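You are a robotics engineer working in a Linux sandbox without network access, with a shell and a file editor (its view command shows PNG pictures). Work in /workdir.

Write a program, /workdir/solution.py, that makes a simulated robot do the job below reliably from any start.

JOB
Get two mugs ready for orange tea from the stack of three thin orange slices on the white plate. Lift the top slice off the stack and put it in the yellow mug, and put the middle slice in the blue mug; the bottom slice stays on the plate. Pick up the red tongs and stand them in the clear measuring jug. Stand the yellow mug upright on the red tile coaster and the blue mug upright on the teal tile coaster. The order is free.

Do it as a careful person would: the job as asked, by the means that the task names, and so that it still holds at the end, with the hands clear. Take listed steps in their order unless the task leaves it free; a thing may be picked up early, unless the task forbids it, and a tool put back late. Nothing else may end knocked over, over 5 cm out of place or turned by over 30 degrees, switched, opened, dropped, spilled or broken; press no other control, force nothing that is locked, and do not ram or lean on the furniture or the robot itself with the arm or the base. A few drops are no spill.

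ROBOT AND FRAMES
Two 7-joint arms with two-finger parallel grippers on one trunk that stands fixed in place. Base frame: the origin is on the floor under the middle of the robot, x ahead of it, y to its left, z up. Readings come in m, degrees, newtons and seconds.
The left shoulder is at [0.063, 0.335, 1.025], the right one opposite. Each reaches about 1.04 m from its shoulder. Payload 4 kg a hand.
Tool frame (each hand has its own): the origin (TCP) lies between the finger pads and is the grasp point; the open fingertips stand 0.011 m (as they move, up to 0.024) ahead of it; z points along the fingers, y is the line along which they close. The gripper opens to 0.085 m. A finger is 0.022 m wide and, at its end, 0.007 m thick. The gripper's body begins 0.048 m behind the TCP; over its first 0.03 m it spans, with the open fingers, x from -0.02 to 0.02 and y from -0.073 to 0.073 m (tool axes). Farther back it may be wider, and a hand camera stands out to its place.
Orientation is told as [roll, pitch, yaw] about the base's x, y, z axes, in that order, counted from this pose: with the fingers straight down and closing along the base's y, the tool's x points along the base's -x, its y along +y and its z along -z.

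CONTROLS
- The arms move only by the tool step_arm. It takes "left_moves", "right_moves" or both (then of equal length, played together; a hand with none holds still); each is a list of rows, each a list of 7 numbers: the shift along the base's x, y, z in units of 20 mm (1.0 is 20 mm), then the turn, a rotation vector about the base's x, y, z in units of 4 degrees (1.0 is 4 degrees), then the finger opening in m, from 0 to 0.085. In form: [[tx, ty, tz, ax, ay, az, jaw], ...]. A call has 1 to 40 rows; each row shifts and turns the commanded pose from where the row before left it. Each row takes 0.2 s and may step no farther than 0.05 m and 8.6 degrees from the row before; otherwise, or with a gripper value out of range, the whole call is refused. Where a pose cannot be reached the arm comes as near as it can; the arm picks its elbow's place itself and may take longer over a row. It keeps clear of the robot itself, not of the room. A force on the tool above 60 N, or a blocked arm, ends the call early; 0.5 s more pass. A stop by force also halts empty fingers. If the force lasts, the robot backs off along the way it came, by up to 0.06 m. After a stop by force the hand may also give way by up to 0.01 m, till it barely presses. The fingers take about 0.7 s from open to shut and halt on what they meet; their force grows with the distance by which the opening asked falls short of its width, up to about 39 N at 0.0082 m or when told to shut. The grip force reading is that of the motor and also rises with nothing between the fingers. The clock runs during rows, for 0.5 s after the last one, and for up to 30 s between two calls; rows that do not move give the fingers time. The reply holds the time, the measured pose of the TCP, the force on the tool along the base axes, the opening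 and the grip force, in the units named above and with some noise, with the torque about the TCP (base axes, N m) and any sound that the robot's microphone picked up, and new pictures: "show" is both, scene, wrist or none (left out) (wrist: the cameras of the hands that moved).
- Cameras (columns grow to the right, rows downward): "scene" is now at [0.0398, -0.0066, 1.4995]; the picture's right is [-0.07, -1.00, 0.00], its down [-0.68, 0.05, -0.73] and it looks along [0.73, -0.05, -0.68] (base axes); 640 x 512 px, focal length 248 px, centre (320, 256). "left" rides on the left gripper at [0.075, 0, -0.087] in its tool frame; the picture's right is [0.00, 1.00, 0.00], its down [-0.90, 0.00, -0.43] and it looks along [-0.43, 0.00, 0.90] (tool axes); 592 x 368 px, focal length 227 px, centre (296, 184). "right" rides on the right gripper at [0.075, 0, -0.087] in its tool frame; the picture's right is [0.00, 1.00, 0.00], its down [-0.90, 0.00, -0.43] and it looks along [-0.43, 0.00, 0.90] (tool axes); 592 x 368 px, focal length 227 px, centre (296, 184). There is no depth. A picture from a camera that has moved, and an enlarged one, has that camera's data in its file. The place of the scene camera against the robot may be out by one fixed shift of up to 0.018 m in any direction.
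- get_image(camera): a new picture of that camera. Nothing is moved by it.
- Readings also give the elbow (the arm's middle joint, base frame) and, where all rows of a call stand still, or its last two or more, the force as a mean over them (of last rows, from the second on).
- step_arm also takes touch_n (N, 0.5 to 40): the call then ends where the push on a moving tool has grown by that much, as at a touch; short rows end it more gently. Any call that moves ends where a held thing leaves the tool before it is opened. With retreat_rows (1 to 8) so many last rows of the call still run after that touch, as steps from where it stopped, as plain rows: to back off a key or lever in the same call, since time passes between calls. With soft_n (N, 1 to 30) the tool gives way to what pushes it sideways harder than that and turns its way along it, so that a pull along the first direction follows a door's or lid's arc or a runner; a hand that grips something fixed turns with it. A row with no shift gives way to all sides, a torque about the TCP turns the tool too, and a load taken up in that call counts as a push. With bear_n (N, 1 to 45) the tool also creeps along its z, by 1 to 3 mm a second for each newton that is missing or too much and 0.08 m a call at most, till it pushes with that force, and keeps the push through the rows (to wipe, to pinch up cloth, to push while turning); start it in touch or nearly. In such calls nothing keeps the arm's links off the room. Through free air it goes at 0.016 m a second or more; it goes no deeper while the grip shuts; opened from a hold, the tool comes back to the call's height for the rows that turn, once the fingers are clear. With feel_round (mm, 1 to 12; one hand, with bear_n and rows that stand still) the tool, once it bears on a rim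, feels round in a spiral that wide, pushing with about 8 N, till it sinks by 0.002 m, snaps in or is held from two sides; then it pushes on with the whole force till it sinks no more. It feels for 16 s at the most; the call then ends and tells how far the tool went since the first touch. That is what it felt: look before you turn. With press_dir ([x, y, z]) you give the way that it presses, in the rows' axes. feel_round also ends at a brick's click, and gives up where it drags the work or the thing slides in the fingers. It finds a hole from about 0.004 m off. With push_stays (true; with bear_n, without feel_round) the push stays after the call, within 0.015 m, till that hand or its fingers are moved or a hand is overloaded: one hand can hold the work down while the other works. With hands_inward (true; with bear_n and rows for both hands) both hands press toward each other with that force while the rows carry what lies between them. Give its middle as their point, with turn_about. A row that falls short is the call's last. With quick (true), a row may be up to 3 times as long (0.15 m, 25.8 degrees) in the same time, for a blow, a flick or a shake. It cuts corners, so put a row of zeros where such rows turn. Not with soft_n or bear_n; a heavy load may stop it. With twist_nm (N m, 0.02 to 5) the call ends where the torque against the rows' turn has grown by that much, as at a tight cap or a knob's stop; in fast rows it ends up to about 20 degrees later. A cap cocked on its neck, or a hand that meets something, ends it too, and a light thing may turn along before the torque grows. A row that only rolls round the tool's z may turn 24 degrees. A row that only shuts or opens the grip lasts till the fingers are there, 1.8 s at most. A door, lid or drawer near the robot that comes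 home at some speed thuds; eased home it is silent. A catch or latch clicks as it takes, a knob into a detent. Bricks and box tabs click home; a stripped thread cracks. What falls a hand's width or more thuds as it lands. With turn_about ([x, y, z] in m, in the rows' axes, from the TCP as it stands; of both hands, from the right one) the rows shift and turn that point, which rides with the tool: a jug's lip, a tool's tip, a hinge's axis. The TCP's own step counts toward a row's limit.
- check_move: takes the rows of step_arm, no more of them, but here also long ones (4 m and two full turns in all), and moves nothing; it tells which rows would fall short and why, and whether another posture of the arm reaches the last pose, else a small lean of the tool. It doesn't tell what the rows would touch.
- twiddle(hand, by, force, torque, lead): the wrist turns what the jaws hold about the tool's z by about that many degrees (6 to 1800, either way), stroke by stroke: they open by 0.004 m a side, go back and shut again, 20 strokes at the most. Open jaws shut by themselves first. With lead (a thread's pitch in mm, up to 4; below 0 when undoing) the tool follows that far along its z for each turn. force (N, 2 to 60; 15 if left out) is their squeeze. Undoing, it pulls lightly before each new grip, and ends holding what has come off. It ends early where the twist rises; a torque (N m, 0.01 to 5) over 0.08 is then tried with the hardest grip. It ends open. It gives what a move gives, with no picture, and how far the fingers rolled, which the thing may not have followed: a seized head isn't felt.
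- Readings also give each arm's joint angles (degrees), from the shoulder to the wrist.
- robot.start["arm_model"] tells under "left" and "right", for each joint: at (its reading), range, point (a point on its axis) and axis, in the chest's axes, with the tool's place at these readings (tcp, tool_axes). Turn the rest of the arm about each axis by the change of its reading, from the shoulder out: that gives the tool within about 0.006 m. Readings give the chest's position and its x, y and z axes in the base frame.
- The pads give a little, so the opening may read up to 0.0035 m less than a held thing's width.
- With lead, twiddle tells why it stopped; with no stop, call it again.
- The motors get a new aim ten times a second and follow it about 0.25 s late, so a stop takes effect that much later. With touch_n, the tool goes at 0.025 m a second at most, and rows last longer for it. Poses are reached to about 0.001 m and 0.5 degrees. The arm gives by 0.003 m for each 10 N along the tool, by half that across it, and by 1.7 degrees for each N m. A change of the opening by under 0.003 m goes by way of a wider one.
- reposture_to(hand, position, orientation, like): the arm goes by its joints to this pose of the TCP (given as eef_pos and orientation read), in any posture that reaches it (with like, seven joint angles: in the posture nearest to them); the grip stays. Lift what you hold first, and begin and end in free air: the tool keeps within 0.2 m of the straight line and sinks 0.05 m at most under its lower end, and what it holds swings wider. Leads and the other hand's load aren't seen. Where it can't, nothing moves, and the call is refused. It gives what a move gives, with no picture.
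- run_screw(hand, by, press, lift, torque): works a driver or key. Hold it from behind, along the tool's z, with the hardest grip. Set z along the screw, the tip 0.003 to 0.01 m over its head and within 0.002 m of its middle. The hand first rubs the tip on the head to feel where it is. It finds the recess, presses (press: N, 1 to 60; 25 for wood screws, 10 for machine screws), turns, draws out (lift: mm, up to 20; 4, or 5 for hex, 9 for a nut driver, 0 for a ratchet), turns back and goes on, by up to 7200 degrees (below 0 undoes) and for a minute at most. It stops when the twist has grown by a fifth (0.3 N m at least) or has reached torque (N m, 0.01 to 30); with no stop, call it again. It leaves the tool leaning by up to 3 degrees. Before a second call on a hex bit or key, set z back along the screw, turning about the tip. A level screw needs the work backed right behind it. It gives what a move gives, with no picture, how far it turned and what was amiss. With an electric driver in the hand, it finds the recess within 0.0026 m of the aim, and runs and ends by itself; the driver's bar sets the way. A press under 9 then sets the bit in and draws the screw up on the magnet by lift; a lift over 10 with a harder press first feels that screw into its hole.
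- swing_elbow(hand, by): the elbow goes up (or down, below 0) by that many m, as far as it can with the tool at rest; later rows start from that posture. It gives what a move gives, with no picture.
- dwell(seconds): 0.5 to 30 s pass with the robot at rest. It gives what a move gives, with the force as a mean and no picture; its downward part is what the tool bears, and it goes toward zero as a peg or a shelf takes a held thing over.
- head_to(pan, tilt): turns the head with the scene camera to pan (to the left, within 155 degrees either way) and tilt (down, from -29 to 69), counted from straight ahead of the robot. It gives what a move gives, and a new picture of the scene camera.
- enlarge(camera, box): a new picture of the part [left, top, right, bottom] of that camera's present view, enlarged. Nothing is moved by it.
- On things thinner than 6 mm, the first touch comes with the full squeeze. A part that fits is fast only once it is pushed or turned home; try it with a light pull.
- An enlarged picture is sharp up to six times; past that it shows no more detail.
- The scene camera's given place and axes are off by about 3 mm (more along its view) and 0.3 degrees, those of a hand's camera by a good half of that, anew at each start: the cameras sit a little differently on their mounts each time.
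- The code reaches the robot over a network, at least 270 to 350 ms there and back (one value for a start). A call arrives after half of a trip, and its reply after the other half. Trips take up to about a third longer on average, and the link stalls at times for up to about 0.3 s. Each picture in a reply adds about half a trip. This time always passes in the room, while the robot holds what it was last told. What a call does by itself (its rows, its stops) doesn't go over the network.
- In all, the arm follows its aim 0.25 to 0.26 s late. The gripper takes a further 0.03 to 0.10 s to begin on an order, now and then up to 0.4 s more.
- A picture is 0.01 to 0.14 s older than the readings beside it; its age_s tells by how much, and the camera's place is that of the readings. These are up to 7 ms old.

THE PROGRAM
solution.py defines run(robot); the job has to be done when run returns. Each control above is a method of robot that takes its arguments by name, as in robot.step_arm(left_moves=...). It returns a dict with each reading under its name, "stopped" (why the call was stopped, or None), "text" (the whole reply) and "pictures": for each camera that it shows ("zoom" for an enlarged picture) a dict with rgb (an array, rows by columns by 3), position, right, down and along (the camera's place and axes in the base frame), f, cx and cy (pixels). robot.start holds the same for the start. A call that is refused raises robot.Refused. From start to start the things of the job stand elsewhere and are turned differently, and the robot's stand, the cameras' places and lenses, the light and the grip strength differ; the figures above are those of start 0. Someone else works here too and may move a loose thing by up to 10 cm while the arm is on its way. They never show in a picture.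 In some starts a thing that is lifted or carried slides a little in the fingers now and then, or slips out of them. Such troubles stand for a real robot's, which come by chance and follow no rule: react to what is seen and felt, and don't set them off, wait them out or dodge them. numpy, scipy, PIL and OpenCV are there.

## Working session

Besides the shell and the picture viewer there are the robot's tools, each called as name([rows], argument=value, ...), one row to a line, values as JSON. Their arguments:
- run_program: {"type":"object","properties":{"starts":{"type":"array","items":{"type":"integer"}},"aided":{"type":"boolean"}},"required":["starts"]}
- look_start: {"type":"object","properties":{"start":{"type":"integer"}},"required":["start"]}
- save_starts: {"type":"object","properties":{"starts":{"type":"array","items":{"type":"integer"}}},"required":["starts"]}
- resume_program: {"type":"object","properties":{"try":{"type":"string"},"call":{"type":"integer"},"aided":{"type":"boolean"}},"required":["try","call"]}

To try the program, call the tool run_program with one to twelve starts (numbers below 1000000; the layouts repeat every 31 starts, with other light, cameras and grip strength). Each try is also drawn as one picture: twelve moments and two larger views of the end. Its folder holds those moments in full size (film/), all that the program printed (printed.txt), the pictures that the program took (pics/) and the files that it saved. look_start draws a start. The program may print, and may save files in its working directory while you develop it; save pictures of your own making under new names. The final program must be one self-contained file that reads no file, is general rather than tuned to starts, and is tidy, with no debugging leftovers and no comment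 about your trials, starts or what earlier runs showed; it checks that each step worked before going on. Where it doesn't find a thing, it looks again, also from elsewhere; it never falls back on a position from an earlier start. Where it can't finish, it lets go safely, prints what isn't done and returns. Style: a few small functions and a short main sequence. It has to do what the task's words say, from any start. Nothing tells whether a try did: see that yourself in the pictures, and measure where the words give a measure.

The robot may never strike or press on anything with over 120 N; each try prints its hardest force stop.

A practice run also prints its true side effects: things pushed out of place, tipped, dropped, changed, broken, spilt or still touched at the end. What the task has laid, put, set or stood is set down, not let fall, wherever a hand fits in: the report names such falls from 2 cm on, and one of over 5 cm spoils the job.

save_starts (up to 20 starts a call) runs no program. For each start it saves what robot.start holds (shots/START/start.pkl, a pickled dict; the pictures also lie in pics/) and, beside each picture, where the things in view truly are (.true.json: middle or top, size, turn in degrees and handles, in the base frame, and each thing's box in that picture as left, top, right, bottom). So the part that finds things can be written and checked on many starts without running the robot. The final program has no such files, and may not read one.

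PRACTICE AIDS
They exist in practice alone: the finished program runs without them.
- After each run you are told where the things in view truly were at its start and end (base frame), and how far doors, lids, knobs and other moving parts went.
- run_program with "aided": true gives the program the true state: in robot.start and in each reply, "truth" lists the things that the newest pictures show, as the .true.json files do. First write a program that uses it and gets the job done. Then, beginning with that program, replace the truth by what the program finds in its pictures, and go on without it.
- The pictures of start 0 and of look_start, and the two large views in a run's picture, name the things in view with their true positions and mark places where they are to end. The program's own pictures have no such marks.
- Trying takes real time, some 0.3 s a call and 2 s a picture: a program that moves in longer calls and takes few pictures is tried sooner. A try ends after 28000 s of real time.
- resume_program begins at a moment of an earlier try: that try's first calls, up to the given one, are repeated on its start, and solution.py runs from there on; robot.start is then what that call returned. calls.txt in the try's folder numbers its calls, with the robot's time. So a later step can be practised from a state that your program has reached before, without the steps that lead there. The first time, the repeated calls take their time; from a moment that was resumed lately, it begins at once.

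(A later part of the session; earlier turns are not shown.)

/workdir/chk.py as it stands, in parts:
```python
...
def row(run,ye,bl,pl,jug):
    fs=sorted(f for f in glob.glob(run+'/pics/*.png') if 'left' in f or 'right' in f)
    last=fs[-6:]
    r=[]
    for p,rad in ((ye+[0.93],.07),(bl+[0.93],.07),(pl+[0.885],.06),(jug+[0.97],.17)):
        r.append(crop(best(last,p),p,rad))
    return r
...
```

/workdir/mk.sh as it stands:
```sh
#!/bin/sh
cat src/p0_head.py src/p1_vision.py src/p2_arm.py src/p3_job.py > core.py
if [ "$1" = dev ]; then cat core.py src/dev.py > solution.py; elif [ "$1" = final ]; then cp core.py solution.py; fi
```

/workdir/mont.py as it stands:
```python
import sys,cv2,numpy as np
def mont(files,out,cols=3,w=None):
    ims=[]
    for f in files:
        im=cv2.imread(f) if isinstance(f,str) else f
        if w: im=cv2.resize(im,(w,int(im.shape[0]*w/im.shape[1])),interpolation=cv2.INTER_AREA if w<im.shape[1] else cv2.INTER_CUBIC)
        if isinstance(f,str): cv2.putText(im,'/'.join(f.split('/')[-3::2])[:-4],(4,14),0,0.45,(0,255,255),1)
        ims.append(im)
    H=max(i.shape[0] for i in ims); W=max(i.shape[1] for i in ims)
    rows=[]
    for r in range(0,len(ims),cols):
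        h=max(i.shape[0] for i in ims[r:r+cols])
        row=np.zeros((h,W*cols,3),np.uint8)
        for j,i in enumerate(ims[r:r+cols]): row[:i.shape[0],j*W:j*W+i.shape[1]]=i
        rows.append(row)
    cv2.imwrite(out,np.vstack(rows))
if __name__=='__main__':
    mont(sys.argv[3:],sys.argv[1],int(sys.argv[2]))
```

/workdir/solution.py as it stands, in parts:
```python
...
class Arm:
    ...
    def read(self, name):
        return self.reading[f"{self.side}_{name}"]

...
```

View /workdir/runs/053_start347/film.png

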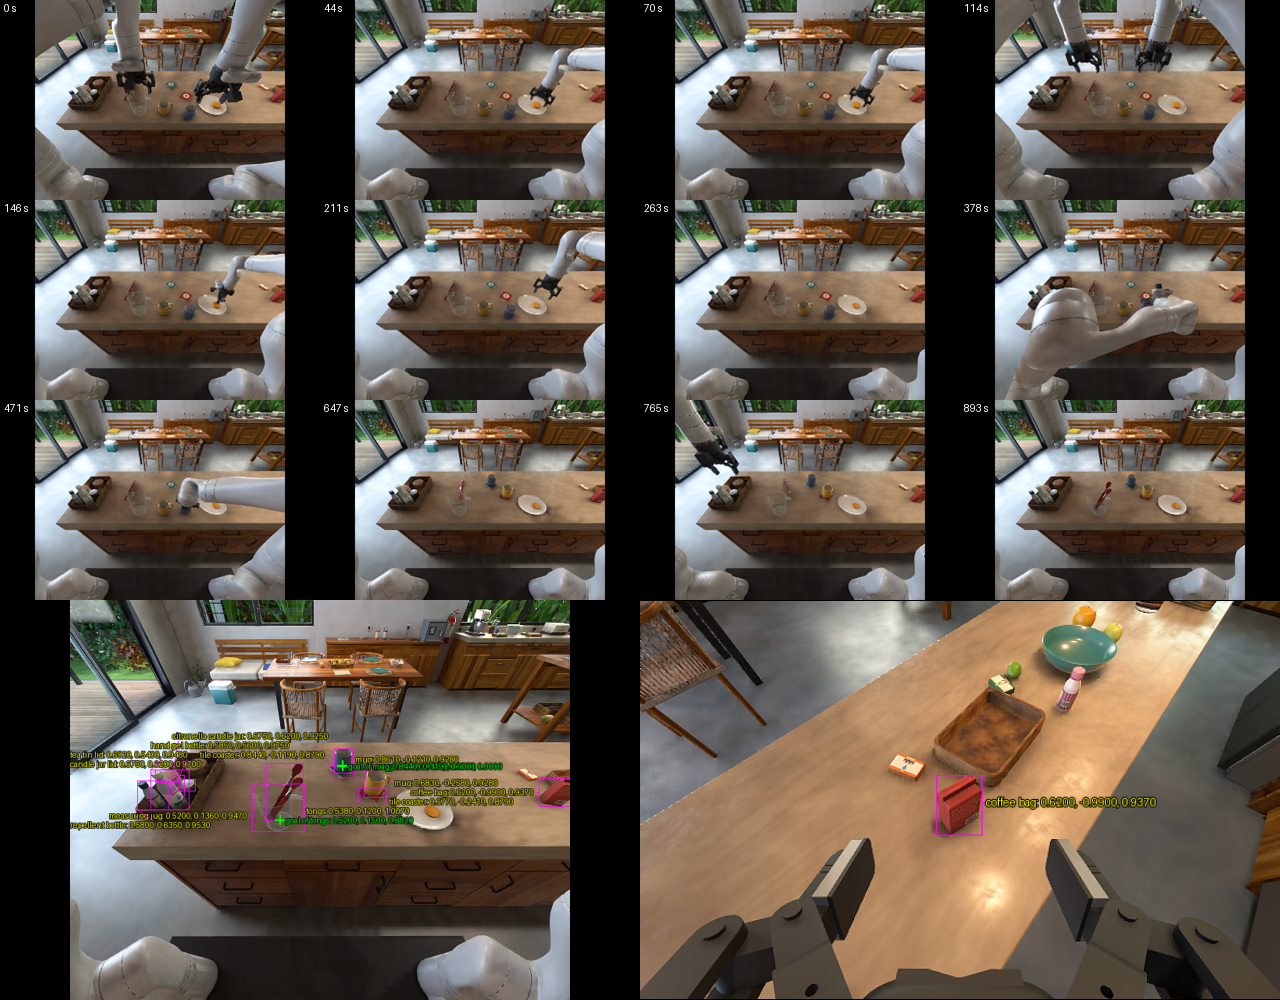

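```bash
cd /workdir && ./mk.sh final && python -c "import solution" && grep -c -i -E "truth|pickle|development" solution.py; diff solution_052.py solution.py | grep -c '^[<>]'; cp solution.py solution_054.py
```

```text
0
80
```

run_program(starts=[357,359,360,361,362,363,364,5001,20417,77777,310006,654321])

```text
start 357: the program ran to its end; ended at 532 s after 187 calls; force stops 0; side effects: none; picture: runs/054_start357/film.png
truly, at the start (base frame, m): orange slice middle [0.593, -0.31, 0.9], turned 90.0 degrees; mug middle [0.527, 0.213, 0.92], turned -4.0 degrees; orange slice middle [0.593, -0.31, 0.892], turned 90.0 degrees; mug middle [0.573, -0.046, 0.92], turned 175.0 degrees; tongs middle [0.77, 0.381, 0.89], turned 67.0 degrees; measuring jug middle [0.482, 0.432, 0.947], turned 91.0 degrees; tile coaster middle [0.835, 0.03, 0.879], turned 119.0 degrees; tile coaster middle [0.818, -0.12, 0.879], turned 68.0 degrees
truly, at the end (base frame, m): orange slice middle [0.834, 0.032, 0.893], turned 98.0 degrees; mug middle [0.852, 0.033, 0.928], turned 4.0 degrees; mug middle [0.802, -0.116, 0.928], turned 171.0 degrees; tongs middle [0.498, 0.458, 1.013], turned -92.0 degrees; measuring jug middle [0.481, 0.432, 0.947], turned 91.0 degrees; tile coaster middle [0.835, 0.03, 0.879], turned 119.0 degrees; tile coaster middle [0.818, -0.12, 0.879], turned 68.0 degrees; coffee bag middle [0.62, -0.94, 0.937], turned 75.0 degrees; repellent bottle middle [0.58, 0.685, 0.953], turned 16.0 degrees; candle jar lid middle [0.675, 0.67, 0.97], turned 90.0 degrees; hand gel bottle middle [0.585, 0.61, 0.975], turned -18.0 degrees; citronella candle jar middle [0.675, 0.67, 0.925], turned 90.0 degrees; tea tin lid middle [0.652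, 0.59, 0.948], turned 90.0 degrees; tea tin middle [0.652, 0.59, 0.914], turned 90.0 degrees; rattan tray middle [0.72, 0.64, 0.902], turned -180.0 degrees
truly, parts that move: plate drawer slides from 0 (shut) to 425 (open) mm: 0 at the start, 0 to 0 on the way, 0 at the end
Trouble: the right arm fell short or was stopped: stopped in row 7 (right hand): the held thing left the tool; the commanded pose is now the measured one.
Not done: nothing

start 359: the program ran to its end; ended at 1103 s after 359 calls; force stops 0; side effects: none; picture: runs/054_start359/film.png
truly, at the start (base frame, m): orange slice middle [0.56, -0.414, 0.9], turned 90.0 degrees; mug middle [0.481, 0.026, 0.92], turned -15.0 degrees; orange slice middle [0.56, -0.414, 0.892], turned 90.0 degrees; mug middle [0.544, -0.174, 0.92], turned 53.0 degrees; tongs middle [0.624, 0.135, 0.89], turned -92.0 degrees; measuring jug middle [0.491, 0.311, 0.947], turned -70.0 degrees; tile coaster middle [0.786, 0.1, 0.879], turned 23.0 degrees; tile coaster middle [0.802, -0.289, 0.879], turned 28.0 degrees
truly, at the end (base frame, m): orange slice middle [0.481, 0.298, 0.908], turned -10.0 degrees; mug middle [0.8, 0.091, 0.928], turned -17.0 degrees; orange slice middle [0.559, -0.414, 0.892], turned 90.0 degrees; mug middle [0.815, -0.28, 0.928], turned 37.0 degrees; tongs middle [0.511, 0.343, 1.009], turned -122.0 degrees; measuring jug middle [0.484, 0.305, 0.947], turned -66.0 degrees; tile coaster middle [0.786, 0.1, 0.879], turned 23.0 degrees; tile coaster middle [0.802, -0.289, 0.879], turned 28.0 degrees; coffee bag middle [0.62, -0.94, 0.937], turned 75.0 degrees; repellent bottle middle [0.58, 0.685, 0.953], turned 16.0 degrees; candle jar lid middle [0.675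, 0.67, 0.97], turned 90.0 degrees; hand gel bottle middle [0.585, 0.61, 0.975], turned -18.0 degrees; citronella candle jar middle [0.675, 0.67, 0.925], turned 90.0 degrees; tea tin lid middle [0.652, 0.59, 0.948], turned 90.0 degrees; tea tin middle [0.652, 0.59, 0.914], turned 90.0 degrees; rattan tray middle [0.72, 0.64, 0.902], turned -180.0 degrees
truly, parts that move: cutlery top drawer slides from 0 (shut) to 425 (open) mm: 0 at the start, 0 to 0 on the way, 0 at the end; plate drawer slides from 0 (shut) to 425 (open) mm: 0 at the start, 0 to 0 on the way, 0 at the end; linen top drawer slides from 0 (shut) to 425 (open) mm: 0 at the start, 0 to 0 on the way, 0 at the end
Trouble: the right arm fell short or was stopped: stopped in row 32 (right hand): the held thing left the tool; the commanded pose is now the measured one.
Trouble: the stack is not as high as it should be.
Trouble: the stack is not as high as it should be.
Trouble: the stack is not as high as it should be.
Trouble: the stack is not as high as it should be.
Trouble: the stack is not as high as it should be.
Trouble: the stack is not as high as it should be.
Trouble: the stack is not as high as it should be.
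Trouble: the stack is not as high as it should be.
Trouble: the stack is not as high as it should be.
Not done: a slice in the yellow mug, a slice in the blue mug

start 360: the program ran to its end; ended at 429 s after 154 calls; force stops 0; side effects: none; picture: runs/054_start360/film.png
truly, at the start (base frame, m): orange slice middle [0.669, -0.36, 0.9], turned 90.0 degrees; mug middle [0.57, 0.07, 0.92], turned -173.0 degrees; orange slice middle [0.669, -0.36, 0.892], turned 90.0 degrees; mug middle [0.477, -0.203, 0.92], turned -61.0 degrees; tongs middle [0.773, 0.303, 0.89], turned -46.0 degrees; measuring jug middle [0.567, 0.226, 0.947], turned 100.0 degrees; tile coaster middle [0.799, -0.09, 0.879], turned 158.0 degrees; tile coaster middle [0.887, -0.254, 0.879], turned -166.0 degrees
truly, at the end (base frame, m): mug middle [0.781, -0.089, 0.928], turned 180.0 degrees; mug middle [0.902, -0.262, 0.928], turned -29.0 degrees; tongs middle [0.601, 0.237, 1.009], turned -120.0 degrees; measuring jug middle [0.567, 0.226, 0.947], turned 100.0 degrees; tile coaster middle [0.799, -0.09, 0.879], turned 158.0 degrees; tile coaster middle [0.887, -0.254, 0.879], turned -166.0 degrees; coffee bag middle [0.62, -0.99, 0.937], turned 75.0 degrees; repellent bottle middle [0.58, 0.635, 0.953], turned 16.0 degrees; candle jar lid middle [0.675, 0.62, 0.97], turned 90.0 degrees; hand gel bottle middle [0.585, 0.56, 0.975], turned -18.0 degrees; citronella candle jar middle [0.675, 0.62, 0.925], turned 90.0 degrees; tea tin lid middle [0.652, 0.54, 0.948], turned 90.0 degrees
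truly, parts that move: plate drawer slides from 0 (shut) to 425 (open) mm: 0 at the start, 0 to 0 on the way, 0 at the end; cutlery top drawer slides from 0 (shut) to 425 (open) mm: 0 at the start, 0 to 0 on the way, 0 at the end
Not done: nothing

start 361: the program ran to its end; ended at 871 s after 296 calls; force stops 0; side effects: none; picture: runs/054_start361/film.png
truly, at the start (base frame, m): orange slice middle [0.754, -0.16, 0.9], turned 90.0 degrees; mug middle [0.7, 0.399, 0.92], turned -8.0 degrees; orange slice middle [0.754, -0.16, 0.892], turned 90.0 degrees; mug middle [0.581, -0.046, 0.92], turned -48.0 degrees; tongs middle [0.811, 0.534, 0.89], turned 161.0 degrees; measuring jug middle [0.504, 0.539, 0.947], turned -163.0 degrees; tile coaster middle [1.036, 0.122, 0.879], turned -92.0 degrees; tile coaster middle [1.009, -0.004, 0.879], turned 94.0 degrees
truly, at the end (base frame, m): mug middle [1.043, 0.129, 0.928], turned 21.0 degrees; mug middle [1.019, -0.005, 0.928], turned 1.0 degrees; tongs middle [0.502, 0.574, 1.007], turned 91.0 degrees; measuring jug middle [0.504, 0.539, 0.947], turned -163.0 degrees; tile coaster middle [1.036, 0.122, 0.879], turned -92.0 degrees; tile coaster middle [1.009, -0.004, 0.879], turned 94.0 degrees; repellent bottle middle [0.58, 0.835, 0.953], turned 16.0 degrees; hand gel bottle middle [0.585, 0.76, 0.975], turned -18.0 degrees; candle jar lid middle [0.675, 0.82, 0.97], turned 90.0 degrees; coffee bag middle [0.62, -0.79, 0.937], turned 75.0 degrees; tea tin lid middle [0.652, 0.74, 0.948], turned 90.0 degrees; citronella candle jar middle [0.675, 0.82, 0.925], turned 90.0 degrees; tea tin middle [0.652, 0.74, 0.914], turned 90.0 degrees; rattan tray middle [0.72, 0.79, 0.902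], turned -180.0 degrees; gift basket middle [0.7, -1.0, 0.897], turned 94.0 degrees; wrapped papaya gift soap middle [0.79, -0.81, 0.885], turned -165.0 degrees
truly, parts that move: linen top drawer slides from 0 (shut) to 425 (open) mm: 0 at the start, 0 to 0 on the way, 0 at the end; plate drawer slides from 0 (shut) to 425 (open) mm: 0 at the start, 0 to 0 on the way, 0 at the end; cutlery top drawer slides from 0 (shut) to 425 (open) mm: 0 at the start, 0 to 0 on the way, 0 at the end
Trouble: the left arm fell short or was stopped: stopped in row 9 (left hand): the held thing left the tool; the commanded pose is now the measured one.
Trouble: there is no way to take the stack to the yellow mug.
Trouble: the right arm fell short or was stopped: stopped in row 12 (right hand): the held thing left the tool; the commanded pose is now the measured one.
Trouble: the right arm fell short or was stopped: stopped in row 6 (right hand): the held thing left the tool; the commanded pose is now the measured one.
Not done: nothing

start 362: the program ran to its end; ended at 460 s after 166 calls; force stops 0; side effects: none; picture: runs/054_start362/film.png
truly, at the start (base frame, m): orange slice middle [0.734, -0.31, 0.9], turned 90.0 degrees; mug middle [0.626, 0.058, 0.92], turned -179.0 degrees; orange slice middle [0.734, -0.31, 0.892], turned 90.0 degrees; mug middle [0.546, -0.088, 0.92], turned 96.0 degrees; tongs middle [0.909, 0.278, 0.89], turned -161.0 degrees; measuring jug middle [0.652, 0.225, 0.947], turned -167.0 degrees; tile coaster middle [0.972, 0.101, 0.879], turned 5.0 degrees; tile coaster middle [0.803, -0.027, 0.879], turned -141.0 degrees
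truly, at the end (base frame, m): orange slice middle [0.97, 0.101, 0.893], turned 65.0 degrees; mug middle [0.955, 0.109, 0.928], turned 153.0 degrees; orange slice middle [0.803, -0.027, 0.893], turned 62.0 degrees; mug middle [0.809, -0.01, 0.928], turned 72.0 degrees; tongs middle [0.696, 0.209, 1.006], turned -60.0 degrees; measuring jug middle [0.651, 0.226, 0.947], turned -167.0 degrees; tile coaster middle [0.972, 0.101, 0.879], turned 5.0 degrees; tile coaster middle [0.803, -0.027, 0.879], turned -141.0 degrees; coffee bag middle [0.62, -0.94, 0.937], turned 75.0 degrees; repellent bottle middle [0.58, 0.685, 0.953], turned 16.0 degrees; candle jar lid middle [0.675, 0.67, 0.97], turned 90.0 degrees; hand gel bottle middle [0.585, 0.61, 0.975], turned -18.0 degrees; citronella candle jar middle [0.675, 0.67, 0.925], turned 90.0 degrees; tea tin lid middle [0.652, 0.59, 0.948], turned 90.0 degrees; tea tin middle [0.652, 0.59, 0.914], turned 90.0 degrees; rattan tray middle [0.72, 0.64, 0.902], turned -180.0 degrees
truly, parts that move: plate drawer slides from 0 (shut) to 425 (open) mm: 0 at the start, 0 to 0 on the way, 0 at the end
Not done: nothing

start 363: the program ran to its end; ended at 436 s after 154 calls; force stops 0; side effects: none; picture: runs/054_start363/film.png
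truly, at the start (base frame, m): orange slice middle [0.56, -0.45, 0.9], turned 90.0 degrees; mug middle [0.546, 0.055, 0.92], turned -134.0 degrees; orange slice middle [0.56, -0.45, 0.892], turned 90.0 degrees; mug middle [0.485, -0.171, 0.92], turned 59.0 degrees; tongs middle [0.754, 0.246, 0.89], turned 5.0 degrees; measuring jug middle [0.476, 0.262, 0.947], turned 16.0 degrees; tile coaster middle [0.797, -0.178, 0.879], turned 38.0 degrees; tile coaster middle [0.702, -0.011, 0.879], turned 105.0 degrees
truly, at the end (base frame, m): mug middle [0.781, -0.189, 0.928], turned -147.0 degrees; orange slice middle [0.702, -0.009, 0.893], turned 112.0 degrees; mug middle [0.703, 0.009, 0.928], turned 84.0 degrees; tongs middle [0.447, 0.221, 1.008], turned 88.0 degrees; measuring jug middle [0.476, 0.262, 0.947], turned 17.0 degrees; tile coaster middle [0.797, -0.178, 0.879], turned 38.0 degrees; tile coaster middle [0.702, -0.011, 0.879], turned 105.0 degrees; coffee bag middle [0.62, -0.99, 0.937], turned 75.0 degrees; repellent bottle middle [0.58, 0.635, 0.953], turned 16.0 degrees; candle jar lid middle [0.675, 0.62, 0.97], turned 90.0 degrees; hand gel bottle middle [0.585, 0.56, 0.975], turned -18.0 degrees; citronella candle jar middle [0.675, 0.62, 0.925], turned 90.0 degrees; tea tin lid middle [0.652, 0.54, 0.948], turned 90.0 degrees
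truly, parts that move: cutlery top drawer slides from 0 (shut) to 425 (open) mm: 0 at the start, 0 to 0 on the way, 0 at the end; plate drawer slides from 0 (shut) to 425 (open) mm: 0 at the start, 0 to 0 on the way, 0 at the end; linen top drawer slides from 0 (shut) to 425 (open) mm: 0 at the start, 0 to 0 on the way, 0 at the end
Not done: nothing

start 364: the program ran to its end; ended at 805 s after 283 calls; force stops 0; side effects: none; picture: runs/054_start364/film.png
truly, at the start (base frame, m): orange slice middle [0.56, -0.454, 0.9], turned 90.0 degrees; mug middle [0.53, 0.037, 0.92], turned -52.0 degrees; orange slice middle [0.56, -0.454, 0.892], turned 90.0 degrees; mug middle [0.508, -0.237, 0.92], turned -170.0 degrees; tongs middle [0.861, 0.053, 0.89], turned -165.0 degrees; measuring jug middle [0.621, 0.226, 0.947], turned 148.0 degrees; tile coaster middle [0.821, -0.184, 0.879], turned -61.0 degrees; tile coaster middle [0.771, -0.38, 0.879], turned 64.0 degrees
truly, at the end (base frame, m): mug middle [0.833, -0.198, 0.928], turned -48.0 degrees; mug middle [0.753, -0.386, 0.928], turned -158.0 degrees; tongs middle [0.635, 0.255, 1.006], turned 60.0 degrees; measuring jug middle [0.62, 0.227, 0.947], turned 149.0 degrees; tile coaster middle [0.821, -0.184, 0.879], turned -61.0 degrees; tile coaster middle [0.771, -0.38, 0.879], turned 64.0 degrees; coffee bag middle [0.62, -0.99, 0.937], turned 75.0 degrees; repellent bottle middle [0.58, 0.635, 0.953], turned 16.0 degrees; candle jar lid middle [0.675, 0.62, 0.97], turned 90.0 degrees; hand gel bottle middle [0.585, 0.56, 0.975], turned -18.0 degrees; citronella candle jar middle [0.675, 0.62, 0.925], turned 90.0 degrees; tea tin lid middle [0.652, 0.54, 0.948], turned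 90.0 degrees
truly, parts that move: cutlery top drawer slides from 0 (shut) to 425 (open) mm: 0 at the start, 0 to 0 on the way, 0 at the end; plate drawer slides from 0 (shut) to 425 (open) mm: 0 at the start, 0 to 0 on the way, 0 at the end
Trouble: the slice is not between the fingers.
Trouble: the right arm fell short or was stopped: stopped in row 13 (right hand): the held thing left the tool; the commanded pose is now the measured one.
Trouble: the slice is not between the fingers.
Trouble: the left arm fell short or was stopped: stopped in row 15 (left hand): the held thing left the tool; the commanded pose is now the measured one.
Not done: nothing

start 5001: the program ran to its end; ended at 2084 s after 651 calls; force stops 0; side effects: none; picture: runs/054_start5001/film.png
truly, at the start (base frame, m): orange slice middle [0.56, -0.48, 0.9], turned 90.0 degrees; mug middle [0.549, 0.06, 0.92], turned -167.0 degrees; orange slice middle [0.56, -0.48, 0.892], turned 90.0 degrees; mug middle [0.542, -0.278, 0.92], turned -170.0 degrees; tongs middle [0.739, 0.147, 0.89], turned -47.0 degrees; measuring jug middle [0.503, 0.266, 0.947], turned 70.0 degrees; tile coaster middle [0.611, -0.125, 0.879], turned -93.0 degrees; tile coaster middle [0.769, -0.468, 0.879], turned 156.0 degrees
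truly, at the end (base frame, m): mug middle [0.594, -0.13, 0.936], turned -165.0 degrees; orange slice middle [0.585, -0.132, 0.887], turned 86.0 degrees; mug middle [0.752, -0.469, 0.928], turned 179.0 degrees; tongs middle [0.529, 0.277, 1.009], turned -120.0 degrees; measuring jug middle [0.503, 0.265, 0.947], turned 70.0 degrees; tile coaster middle [0.611, -0.125, 0.879], turned -93.0 degrees; tile coaster middle [0.769, -0.468, 0.879], turned 156.0 degrees; coffee bag middle [0.62, -1.04, 0.937], turned 75.0 degrees; repellent bottle middle [0.58, 0.585, 0.953], turned 16.0 degrees; candle jar lid middle [0.675, 0.57, 0.97], turned 90.0 degrees; hand gel bottle middle [0.585, 0.51, 0.975], turned -18.0 degrees; citronella candle jar middle [0.675, 0.57, 0.925], turned 90.0 degrees
truly, parts that move: cutlery top drawer slides from 0 (shut) to 425 (open) mm: 0 at the start, 0 to 0 on the way, 0 at the end; plate drawer slides from 0 (shut) to 425 (open) mm: 0 at the start, 0 to 0 on the way, 0 at the end; linen top drawer slides from 0 (shut) to 425 (open) mm: 0 at the start, 0 to 0 on the way, 0 at the end
Trouble: the right arm fell short or was stopped: stopped in row 14 (right hand): the held thing left the tool; the commanded pose is now the measured one.
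Trouble: the right arm fell short or was stopped: stopped in row 14 (right hand): the held thing left the tool; the commanded pose is now the measured one.
Trouble: there is no way to take the blue mug to the counter's middle.
Trouble: there is no way to take the stray slice to the blue mug.
Trouble: there is no way to take the blue mug to the counter's middle.
Trouble: there is no way to take the stray slice to the blue mug.
Trouble: there is no way to take the blue mug to the counter's middle.
Trouble: there is no way to take the stray slice to the blue mug.
Trouble: there is no way to take the blue mug to the counter's middle.
Trouble: there is no way to take the stray slice to the blue mug.
Trouble: the yellow mug has slid down in the fingers.
Trouble: there is no way to take the stray slice to the blue mug.
Trouble: there is no way to take the stray slice to the blue mug.
Trouble: the right arm fell short or was stopped: stopped in row 16 (right hand): the held thing left the tool; the commanded pose is now the measured one.
Trouble: there is no way to take the stray slice to the blue mug.
Trouble: there is no way to take the stray slice to the blue mug.
Trouble: there is no way to take the stray slice to the blue mug.
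Not done: a slice in the blue mug

start 20417: the program ran to its end; ended at 439 s after 154 calls; force stops 0; side effects: none; picture: runs/054_start20417/film.png
truly, at the start (base frame, m): orange slice middle [0.669, -0.36, 0.9], turned 90.0 degrees; mug middle [0.57, 0.07, 0.92], turned -173.0 degrees; orange slice middle [0.669, -0.36, 0.892], turned 90.0 degrees; mug middle [0.477, -0.203, 0.92], turned -61.0 degrees; tongs middle [0.773, 0.303, 0.89], turned -46.0 degrees; measuring jug middle [0.567, 0.226, 0.947], turned 100.0 degrees; tile coaster middle [0.799, -0.09, 0.879], turned 158.0 degrees; tile coaster middle [0.887, -0.254, 0.879], turned -166.0 degrees
truly, at the end (base frame, m): mug middle [0.781, -0.09, 0.928], turned 175.0 degrees; mug middle [0.903, -0.263, 0.928], turned -29.0 degrees; tongs middle [0.6, 0.238, 1.009], turned -119.0 degrees; measuring jug middle [0.567, 0.226, 0.947], turned 100.0 degrees; tile coaster middle [0.799, -0.09, 0.879], turned 158.0 degrees; tile coaster middle [0.887, -0.254, 0.879], turned -166.0 degrees; coffee bag middle [0.62, -0.99, 0.937], turned 75.0 degrees; repellent bottle middle [0.58, 0.635, 0.953], turned 16.0 degrees; candle jar lid middle [0.675, 0.62, 0.97], turned 90.0 degrees; hand gel bottle middle [0.585, 0.56, 0.975], turned -18.0 degrees; citronella candle jar middle [0.675, 0.62, 0.925], turned 90.0 degrees; tea tin lid middle [0.652, 0.54, 0.948], turned 90.0 degrees
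truly, parts that move: plate drawer slides from 0 (shut) to 425 (open) mm: 0 at the start, 0 to 0 on the way, 0 at the end; cutlery top drawer slides from 0 (shut) to 425 (open) mm: 0 at the start, 0 to 0 on the way, 0 at the end; linen top drawer slides from 0 (shut) to 425 (open) mm: 0 at the start, 0 to 0 on the way, 0 at the end
Not done: nothing

start 77777: the program ran to its end; ended at 417 s after 154 calls; force stops 0; side effects: none; picture: runs/054_start77777/film.png
truly, at the start (base frame, m): orange slice middle [0.56, -0.533, 0.9], turned 90.0 degrees; mug middle [0.542, -0.01, 0.92], turned -172.0 degrees; orange slice middle [0.56, -0.533, 0.892], turned 90.0 degrees; mug middle [0.445, -0.313, 0.92], turned -76.0 degrees; tongs middle [0.802, 0.122, 0.89], turned 152.0 degrees; measuring jug middle [0.534, 0.332, 0.947], turned -41.0 degrees; tile coaster middle [0.798, -0.209, 0.879], turned -106.0 degrees; tile coaster middle [0.768, -0.541, 0.879], turned -45.0 degrees
truly, at the end (base frame, m): mug middle [0.78, -0.211, 0.928], turned -171.0 degrees; mug middle [0.778, -0.556, 0.928], turned -61.0 degrees; tongs middle [0.514, 0.376, 1.006], turned 80.0 degrees; measuring jug middle [0.534, 0.331, 0.947], turned -42.0 degrees; tile coaster middle [0.798, -0.209, 0.879], turned -106.0 degrees; tile coaster middle [0.768, -0.541, 0.879], turned -45.0 degrees; coffee bag middle [0.62, -0.99, 0.937], turned 75.0 degrees; repellent bottle middle [0.58, 0.635, 0.953], turned 16.0 degrees; candle jar lid middle [0.675, 0.62, 0.97], turned 90.0 degrees; hand gel bottle middle [0.585, 0.56, 0.975], turned -18.0 degrees; citronella candle jar middle [0.675, 0.62, 0.925], turned 90.0 degrees; tea tin lid middle [0.652, 0.54, 0.948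], turned 90.0 degrees
truly, parts that move: cutlery top drawer slides from 0 (shut) to 425 (open) mm: 0 at the start, 0 to 0 on the way, 0 at the end; plate drawer slides from 0 (shut) to 425 (open) mm: 0 at the start, 0 to 0 on the way, 0 at the end; linen top drawer slides from 0 (shut) to 425 (open) mm: 0 at the start, 0 to 0 on the way, 0 at the end
Not done: nothing

start 310006: the program ran to its end; ended at 1390 s after 491 calls; force stops 0; side effects: none; picture: runs/054_start310006/film.png
truly, at the start (base frame, m): orange slice middle [0.56, -0.461, 0.9], turned 90.0 degrees; mug middle [0.511, -0.052, 0.92], turned -70.0 degrees; orange slice middle [0.56, -0.461, 0.892], turned 90.0 degrees; mug middle [0.477, -0.231, 0.92], turned -44.0 degrees; tongs middle [0.748, 0.238, 0.89], turned 177.0 degrees; measuring jug middle [0.52, 0.136, 0.947], turned -89.0 degrees; tile coaster middle [0.677, -0.241, 0.879], turned 55.0 degrees; tile coaster middle [0.844, -0.119, 0.879], turned 34.0 degrees
truly, at the end (base frame, m): mug middle [0.683, -0.255, 0.928], turned -75.0 degrees; orange slice middle [0.553, -0.403, 0.884], turned 95.0 degrees; mug middle [0.861, -0.121, 0.928], turned -11.0 degrees; tongs middle [0.539, 0.121, 1.006], turned -85.0 degrees; measuring jug middle [0.52, 0.136, 0.947], turned -89.0 degrees; tile coaster middle [0.677, -0.241, 0.879], turned 55.0 degrees; tile coaster middle [0.844, -0.119, 0.879], turned 34.0 degrees; coffee bag middle [0.62, -0.99, 0.937], turned 75.0 degrees; repellent bottle middle [0.58, 0.635, 0.953], turned 16.0 degrees; candle jar lid middle [0.675, 0.62, 0.97], turned 90.0 degrees; hand gel bottle middle [0.585, 0.56, 0.975], turned -18.0 degrees; citronella candle jar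 middle [0.675, 0.62, 0.925], turned 90.0 degrees; tea tin lid middle [0.652, 0.54, 0.948], turned 90.0 degrees
truly, parts that move: cutlery top drawer slides from 0 (shut) to 425 (open) mm: 0 at the start, 0 to 0 on the way, 0 at the end; plate drawer slides from 0 (shut) to 425 (open) mm: 0 at the start, 0 to 0 on the way, 0 at the end
Trouble: the slice is not between the fingers.
Trouble: the right arm fell short or was stopped: stopped in row 1 (right hand): the held thing left the tool; the commanded pose is now the measured one.
Trouble: the slice is not between the fingers.
Trouble: the slice is not between the fingers.
Trouble: the slice is not between the fingers.
Trouble: the slice is not between the fingers.
Trouble: the slice is not between the fingers.
Trouble: the slice is not between the fingers.
Trouble: the slice is not between the fingers.
Trouble: the blue mug is not under the slice.
Trouble: the right arm fell short or was stopped: stopped in row 5 (right hand): the held thing left the tool; the commanded pose is now the measured one.
Not done: a slice in the blue mug

start 654321: the program ran to its end; ended at 438 s after 154 calls; force stops 0; side effects: none; picture: runs/054_start654321/film.png
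truly, at the start (base frame, m): orange slice middle [0.698, -0.46, 0.9], turned 90.0 degrees; mug middle [0.597, -0.015, 0.92], turned 71.0 degrees; orange slice middle [0.698, -0.46, 0.892], turned 90.0 degrees; mug middle [0.624, -0.163, 0.92], turned 170.0 degrees; tongs middle [0.983, 0.226, 0.89], turned -146.0 degrees; measuring jug middle [0.515, 0.227, 0.947], turned -108.0 degrees; tile coaster middle [0.932, -0.098, 0.879], turned 156.0 degrees; tile coaster middle [0.978, -0.225, 0.879], turned -97.0 degrees
truly, at the end (base frame, m): mug middle [0.941, -0.092, 0.928], turned 15.0 degrees; mug middle [0.959, -0.227, 0.928], turned -174.0 degrees; tongs middle [0.546, 0.207, 1.018], turned -72.0 degrees; measuring jug middle [0.514, 0.227, 0.947], turned -108.0 degrees; tile coaster middle [0.932, -0.098, 0.879], turned 156.0 degrees; tile coaster middle [0.978, -0.225, 0.879], turned -97.0 degrees; coffee bag middle [0.62, -1.09, 0.937], turned 75.0 degrees; repellent bottle middle [0.58, 0.535, 0.953], turned 16.0 degrees; candle jar lid middle [0.675, 0.52, 0.97], turned 90.0 degrees
truly, parts that move: plate drawer slides from 0 (shut) to 425 (open) mm: 0 at the start, 0 to 0 on the way, 0 at the end; cutlery top drawer slides from 0 (shut) to 425 (open) mm: 0 at the start, 0 to 0 on the way, 0 at the end
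Not done: nothing
```

```bash
cd /workdir && cmp solution.py runs/054_start357/solution.py && echo same && cat > d054.txt <<'EOF'
{'runs/054_start357':([.835,.03],[.818,-.12],[.593,-.31],[.481,.432]),
'runs/054_start359':([.786,.1],[.802,-.289],[.56,-.414],[.484,.305]),
'runs/054_start360':([.799,-.09],[.887,-.254],[.669,-.36],[.567,.226]),
'runs/054_start361':([1.03,.122],[1.005,-.004],[.754,-.16],[.504,.539]),
'runs/054_start362':([.972,.101],[.803,-.027],[.734,-.31],[.651,.226]),
'runs/054_start363':([.797,-.178],[.702,-.011],[.56,-.45],[.476,.262]),
'runs/054_start364':([.821,-.184],[.771,-.38],[.56,-.454],[.62,.227]),
'runs/054_start5001':([.611,-.125],[.769,-.468],[.56,-.48],[.503,.265]),
'runs/054_start20417':([.799,-.09],[.887,-.254],[.669,-.36],[.567,.226]),
'runs/054_start77777':([.798,-.209],[.768,-.541],[.56,-.533],[.534,.331]),
'runs/054_start310006':([.677,-.241],[.844,-.119],[.56,-.435],[.52,.136]),
'runs/054_start654321':([.932,-.098],[.978,-.225],[.698,-.46],[.514,.227])}
EOF
timeout 40 python - <<'EOF'
from chk import *
D=eval(open('d054.txt').read()); ims=[]
g=lambda c:(255*np.clip(c/255.*1.7,0,1)**0.8).astype(np.uint8)
for k,v in D.items():
    r=row(k,*v); e=cv2.imread(sorted(glob.glob(k+'/film/*.png'))[-1]); h,w=e.shape[:2]
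    ims+=[g(r[0]),g(r[1]),r[2],r[3],cv2.resize(e[int(.28*h):int(.72*h),int(.42*w):int(.86*w)],(200,200))]
mont(ims,'v/chk_c.png',10)
EOF
```

```text
same
```

View /workdir/v/chk_c.png

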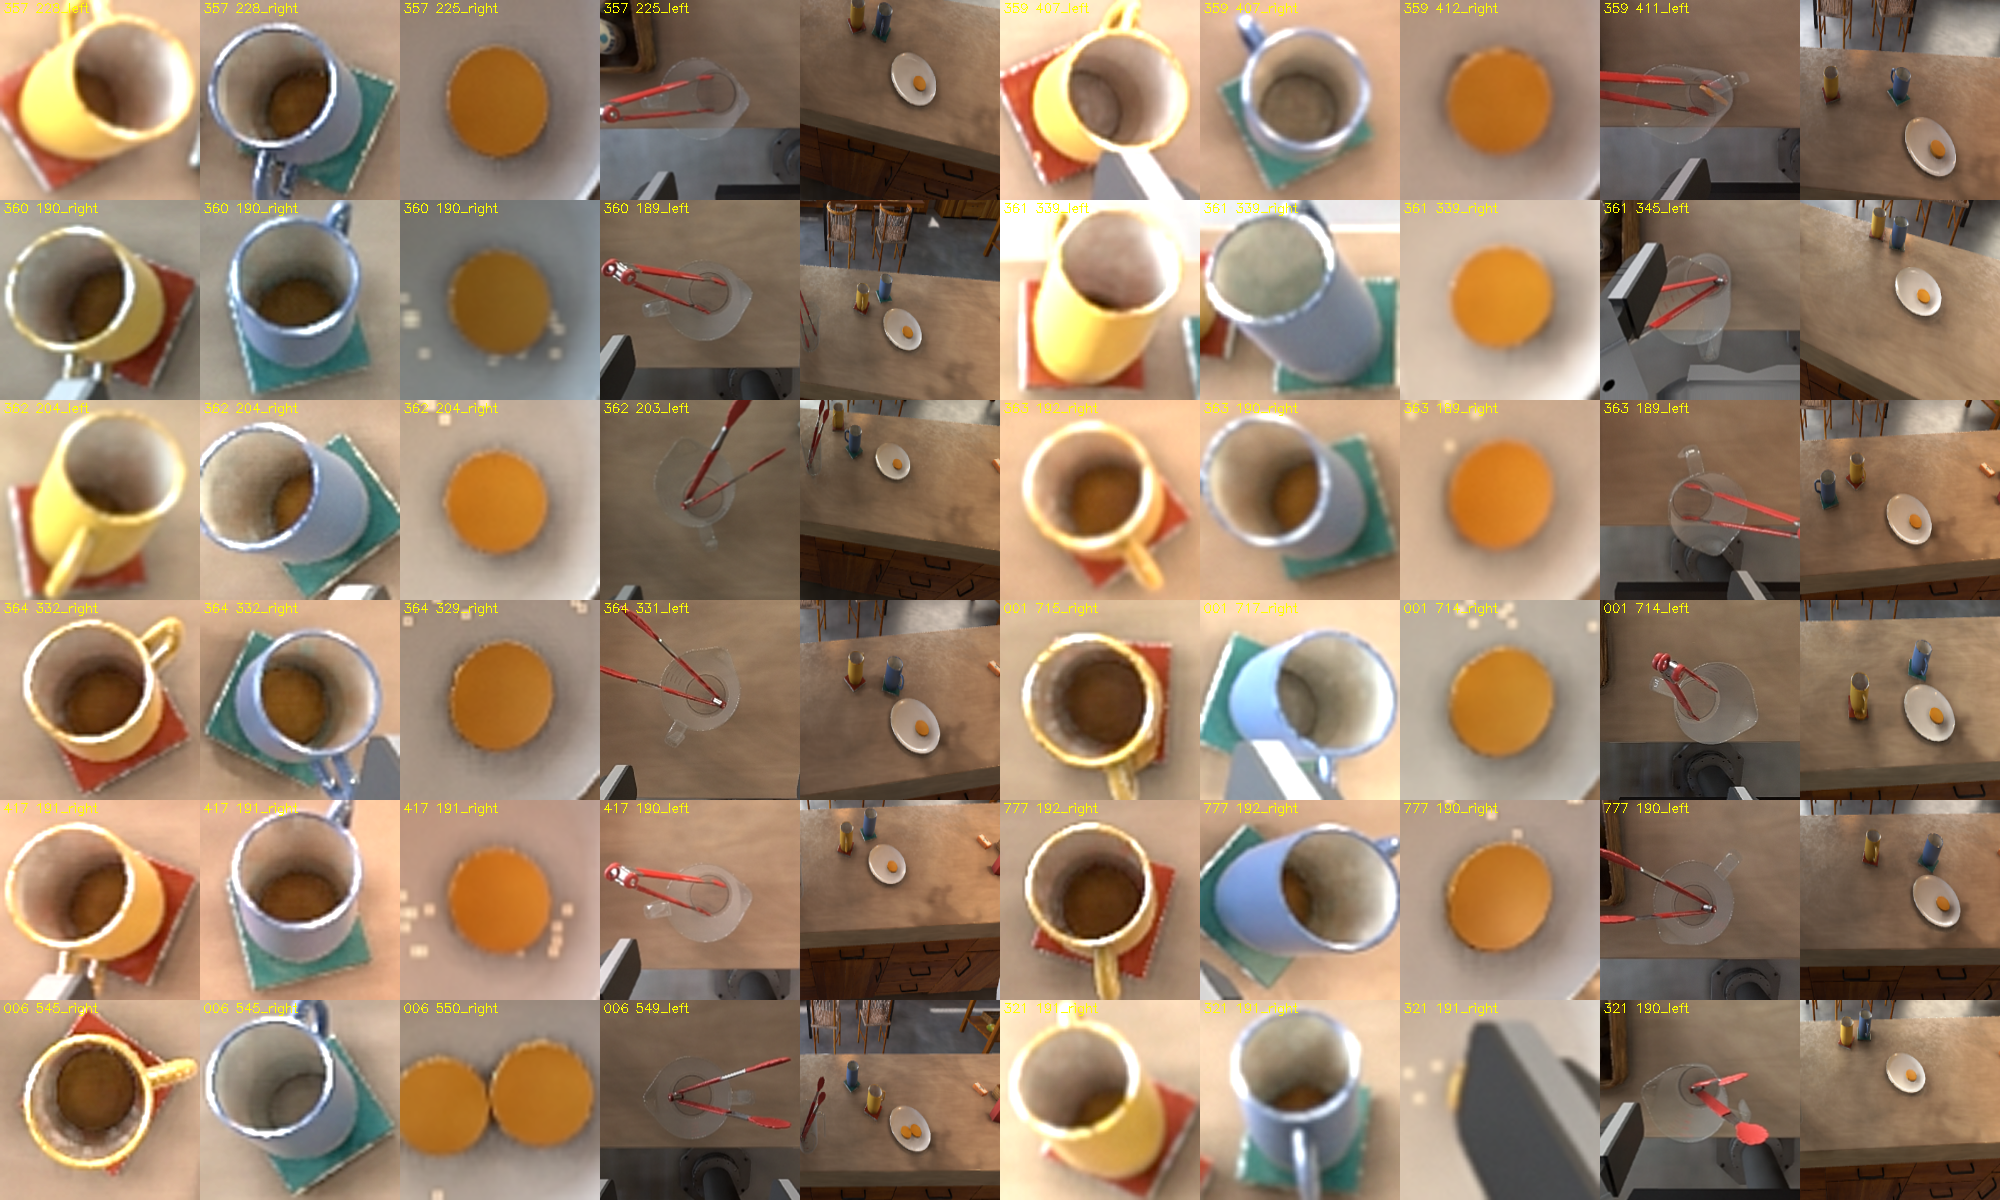

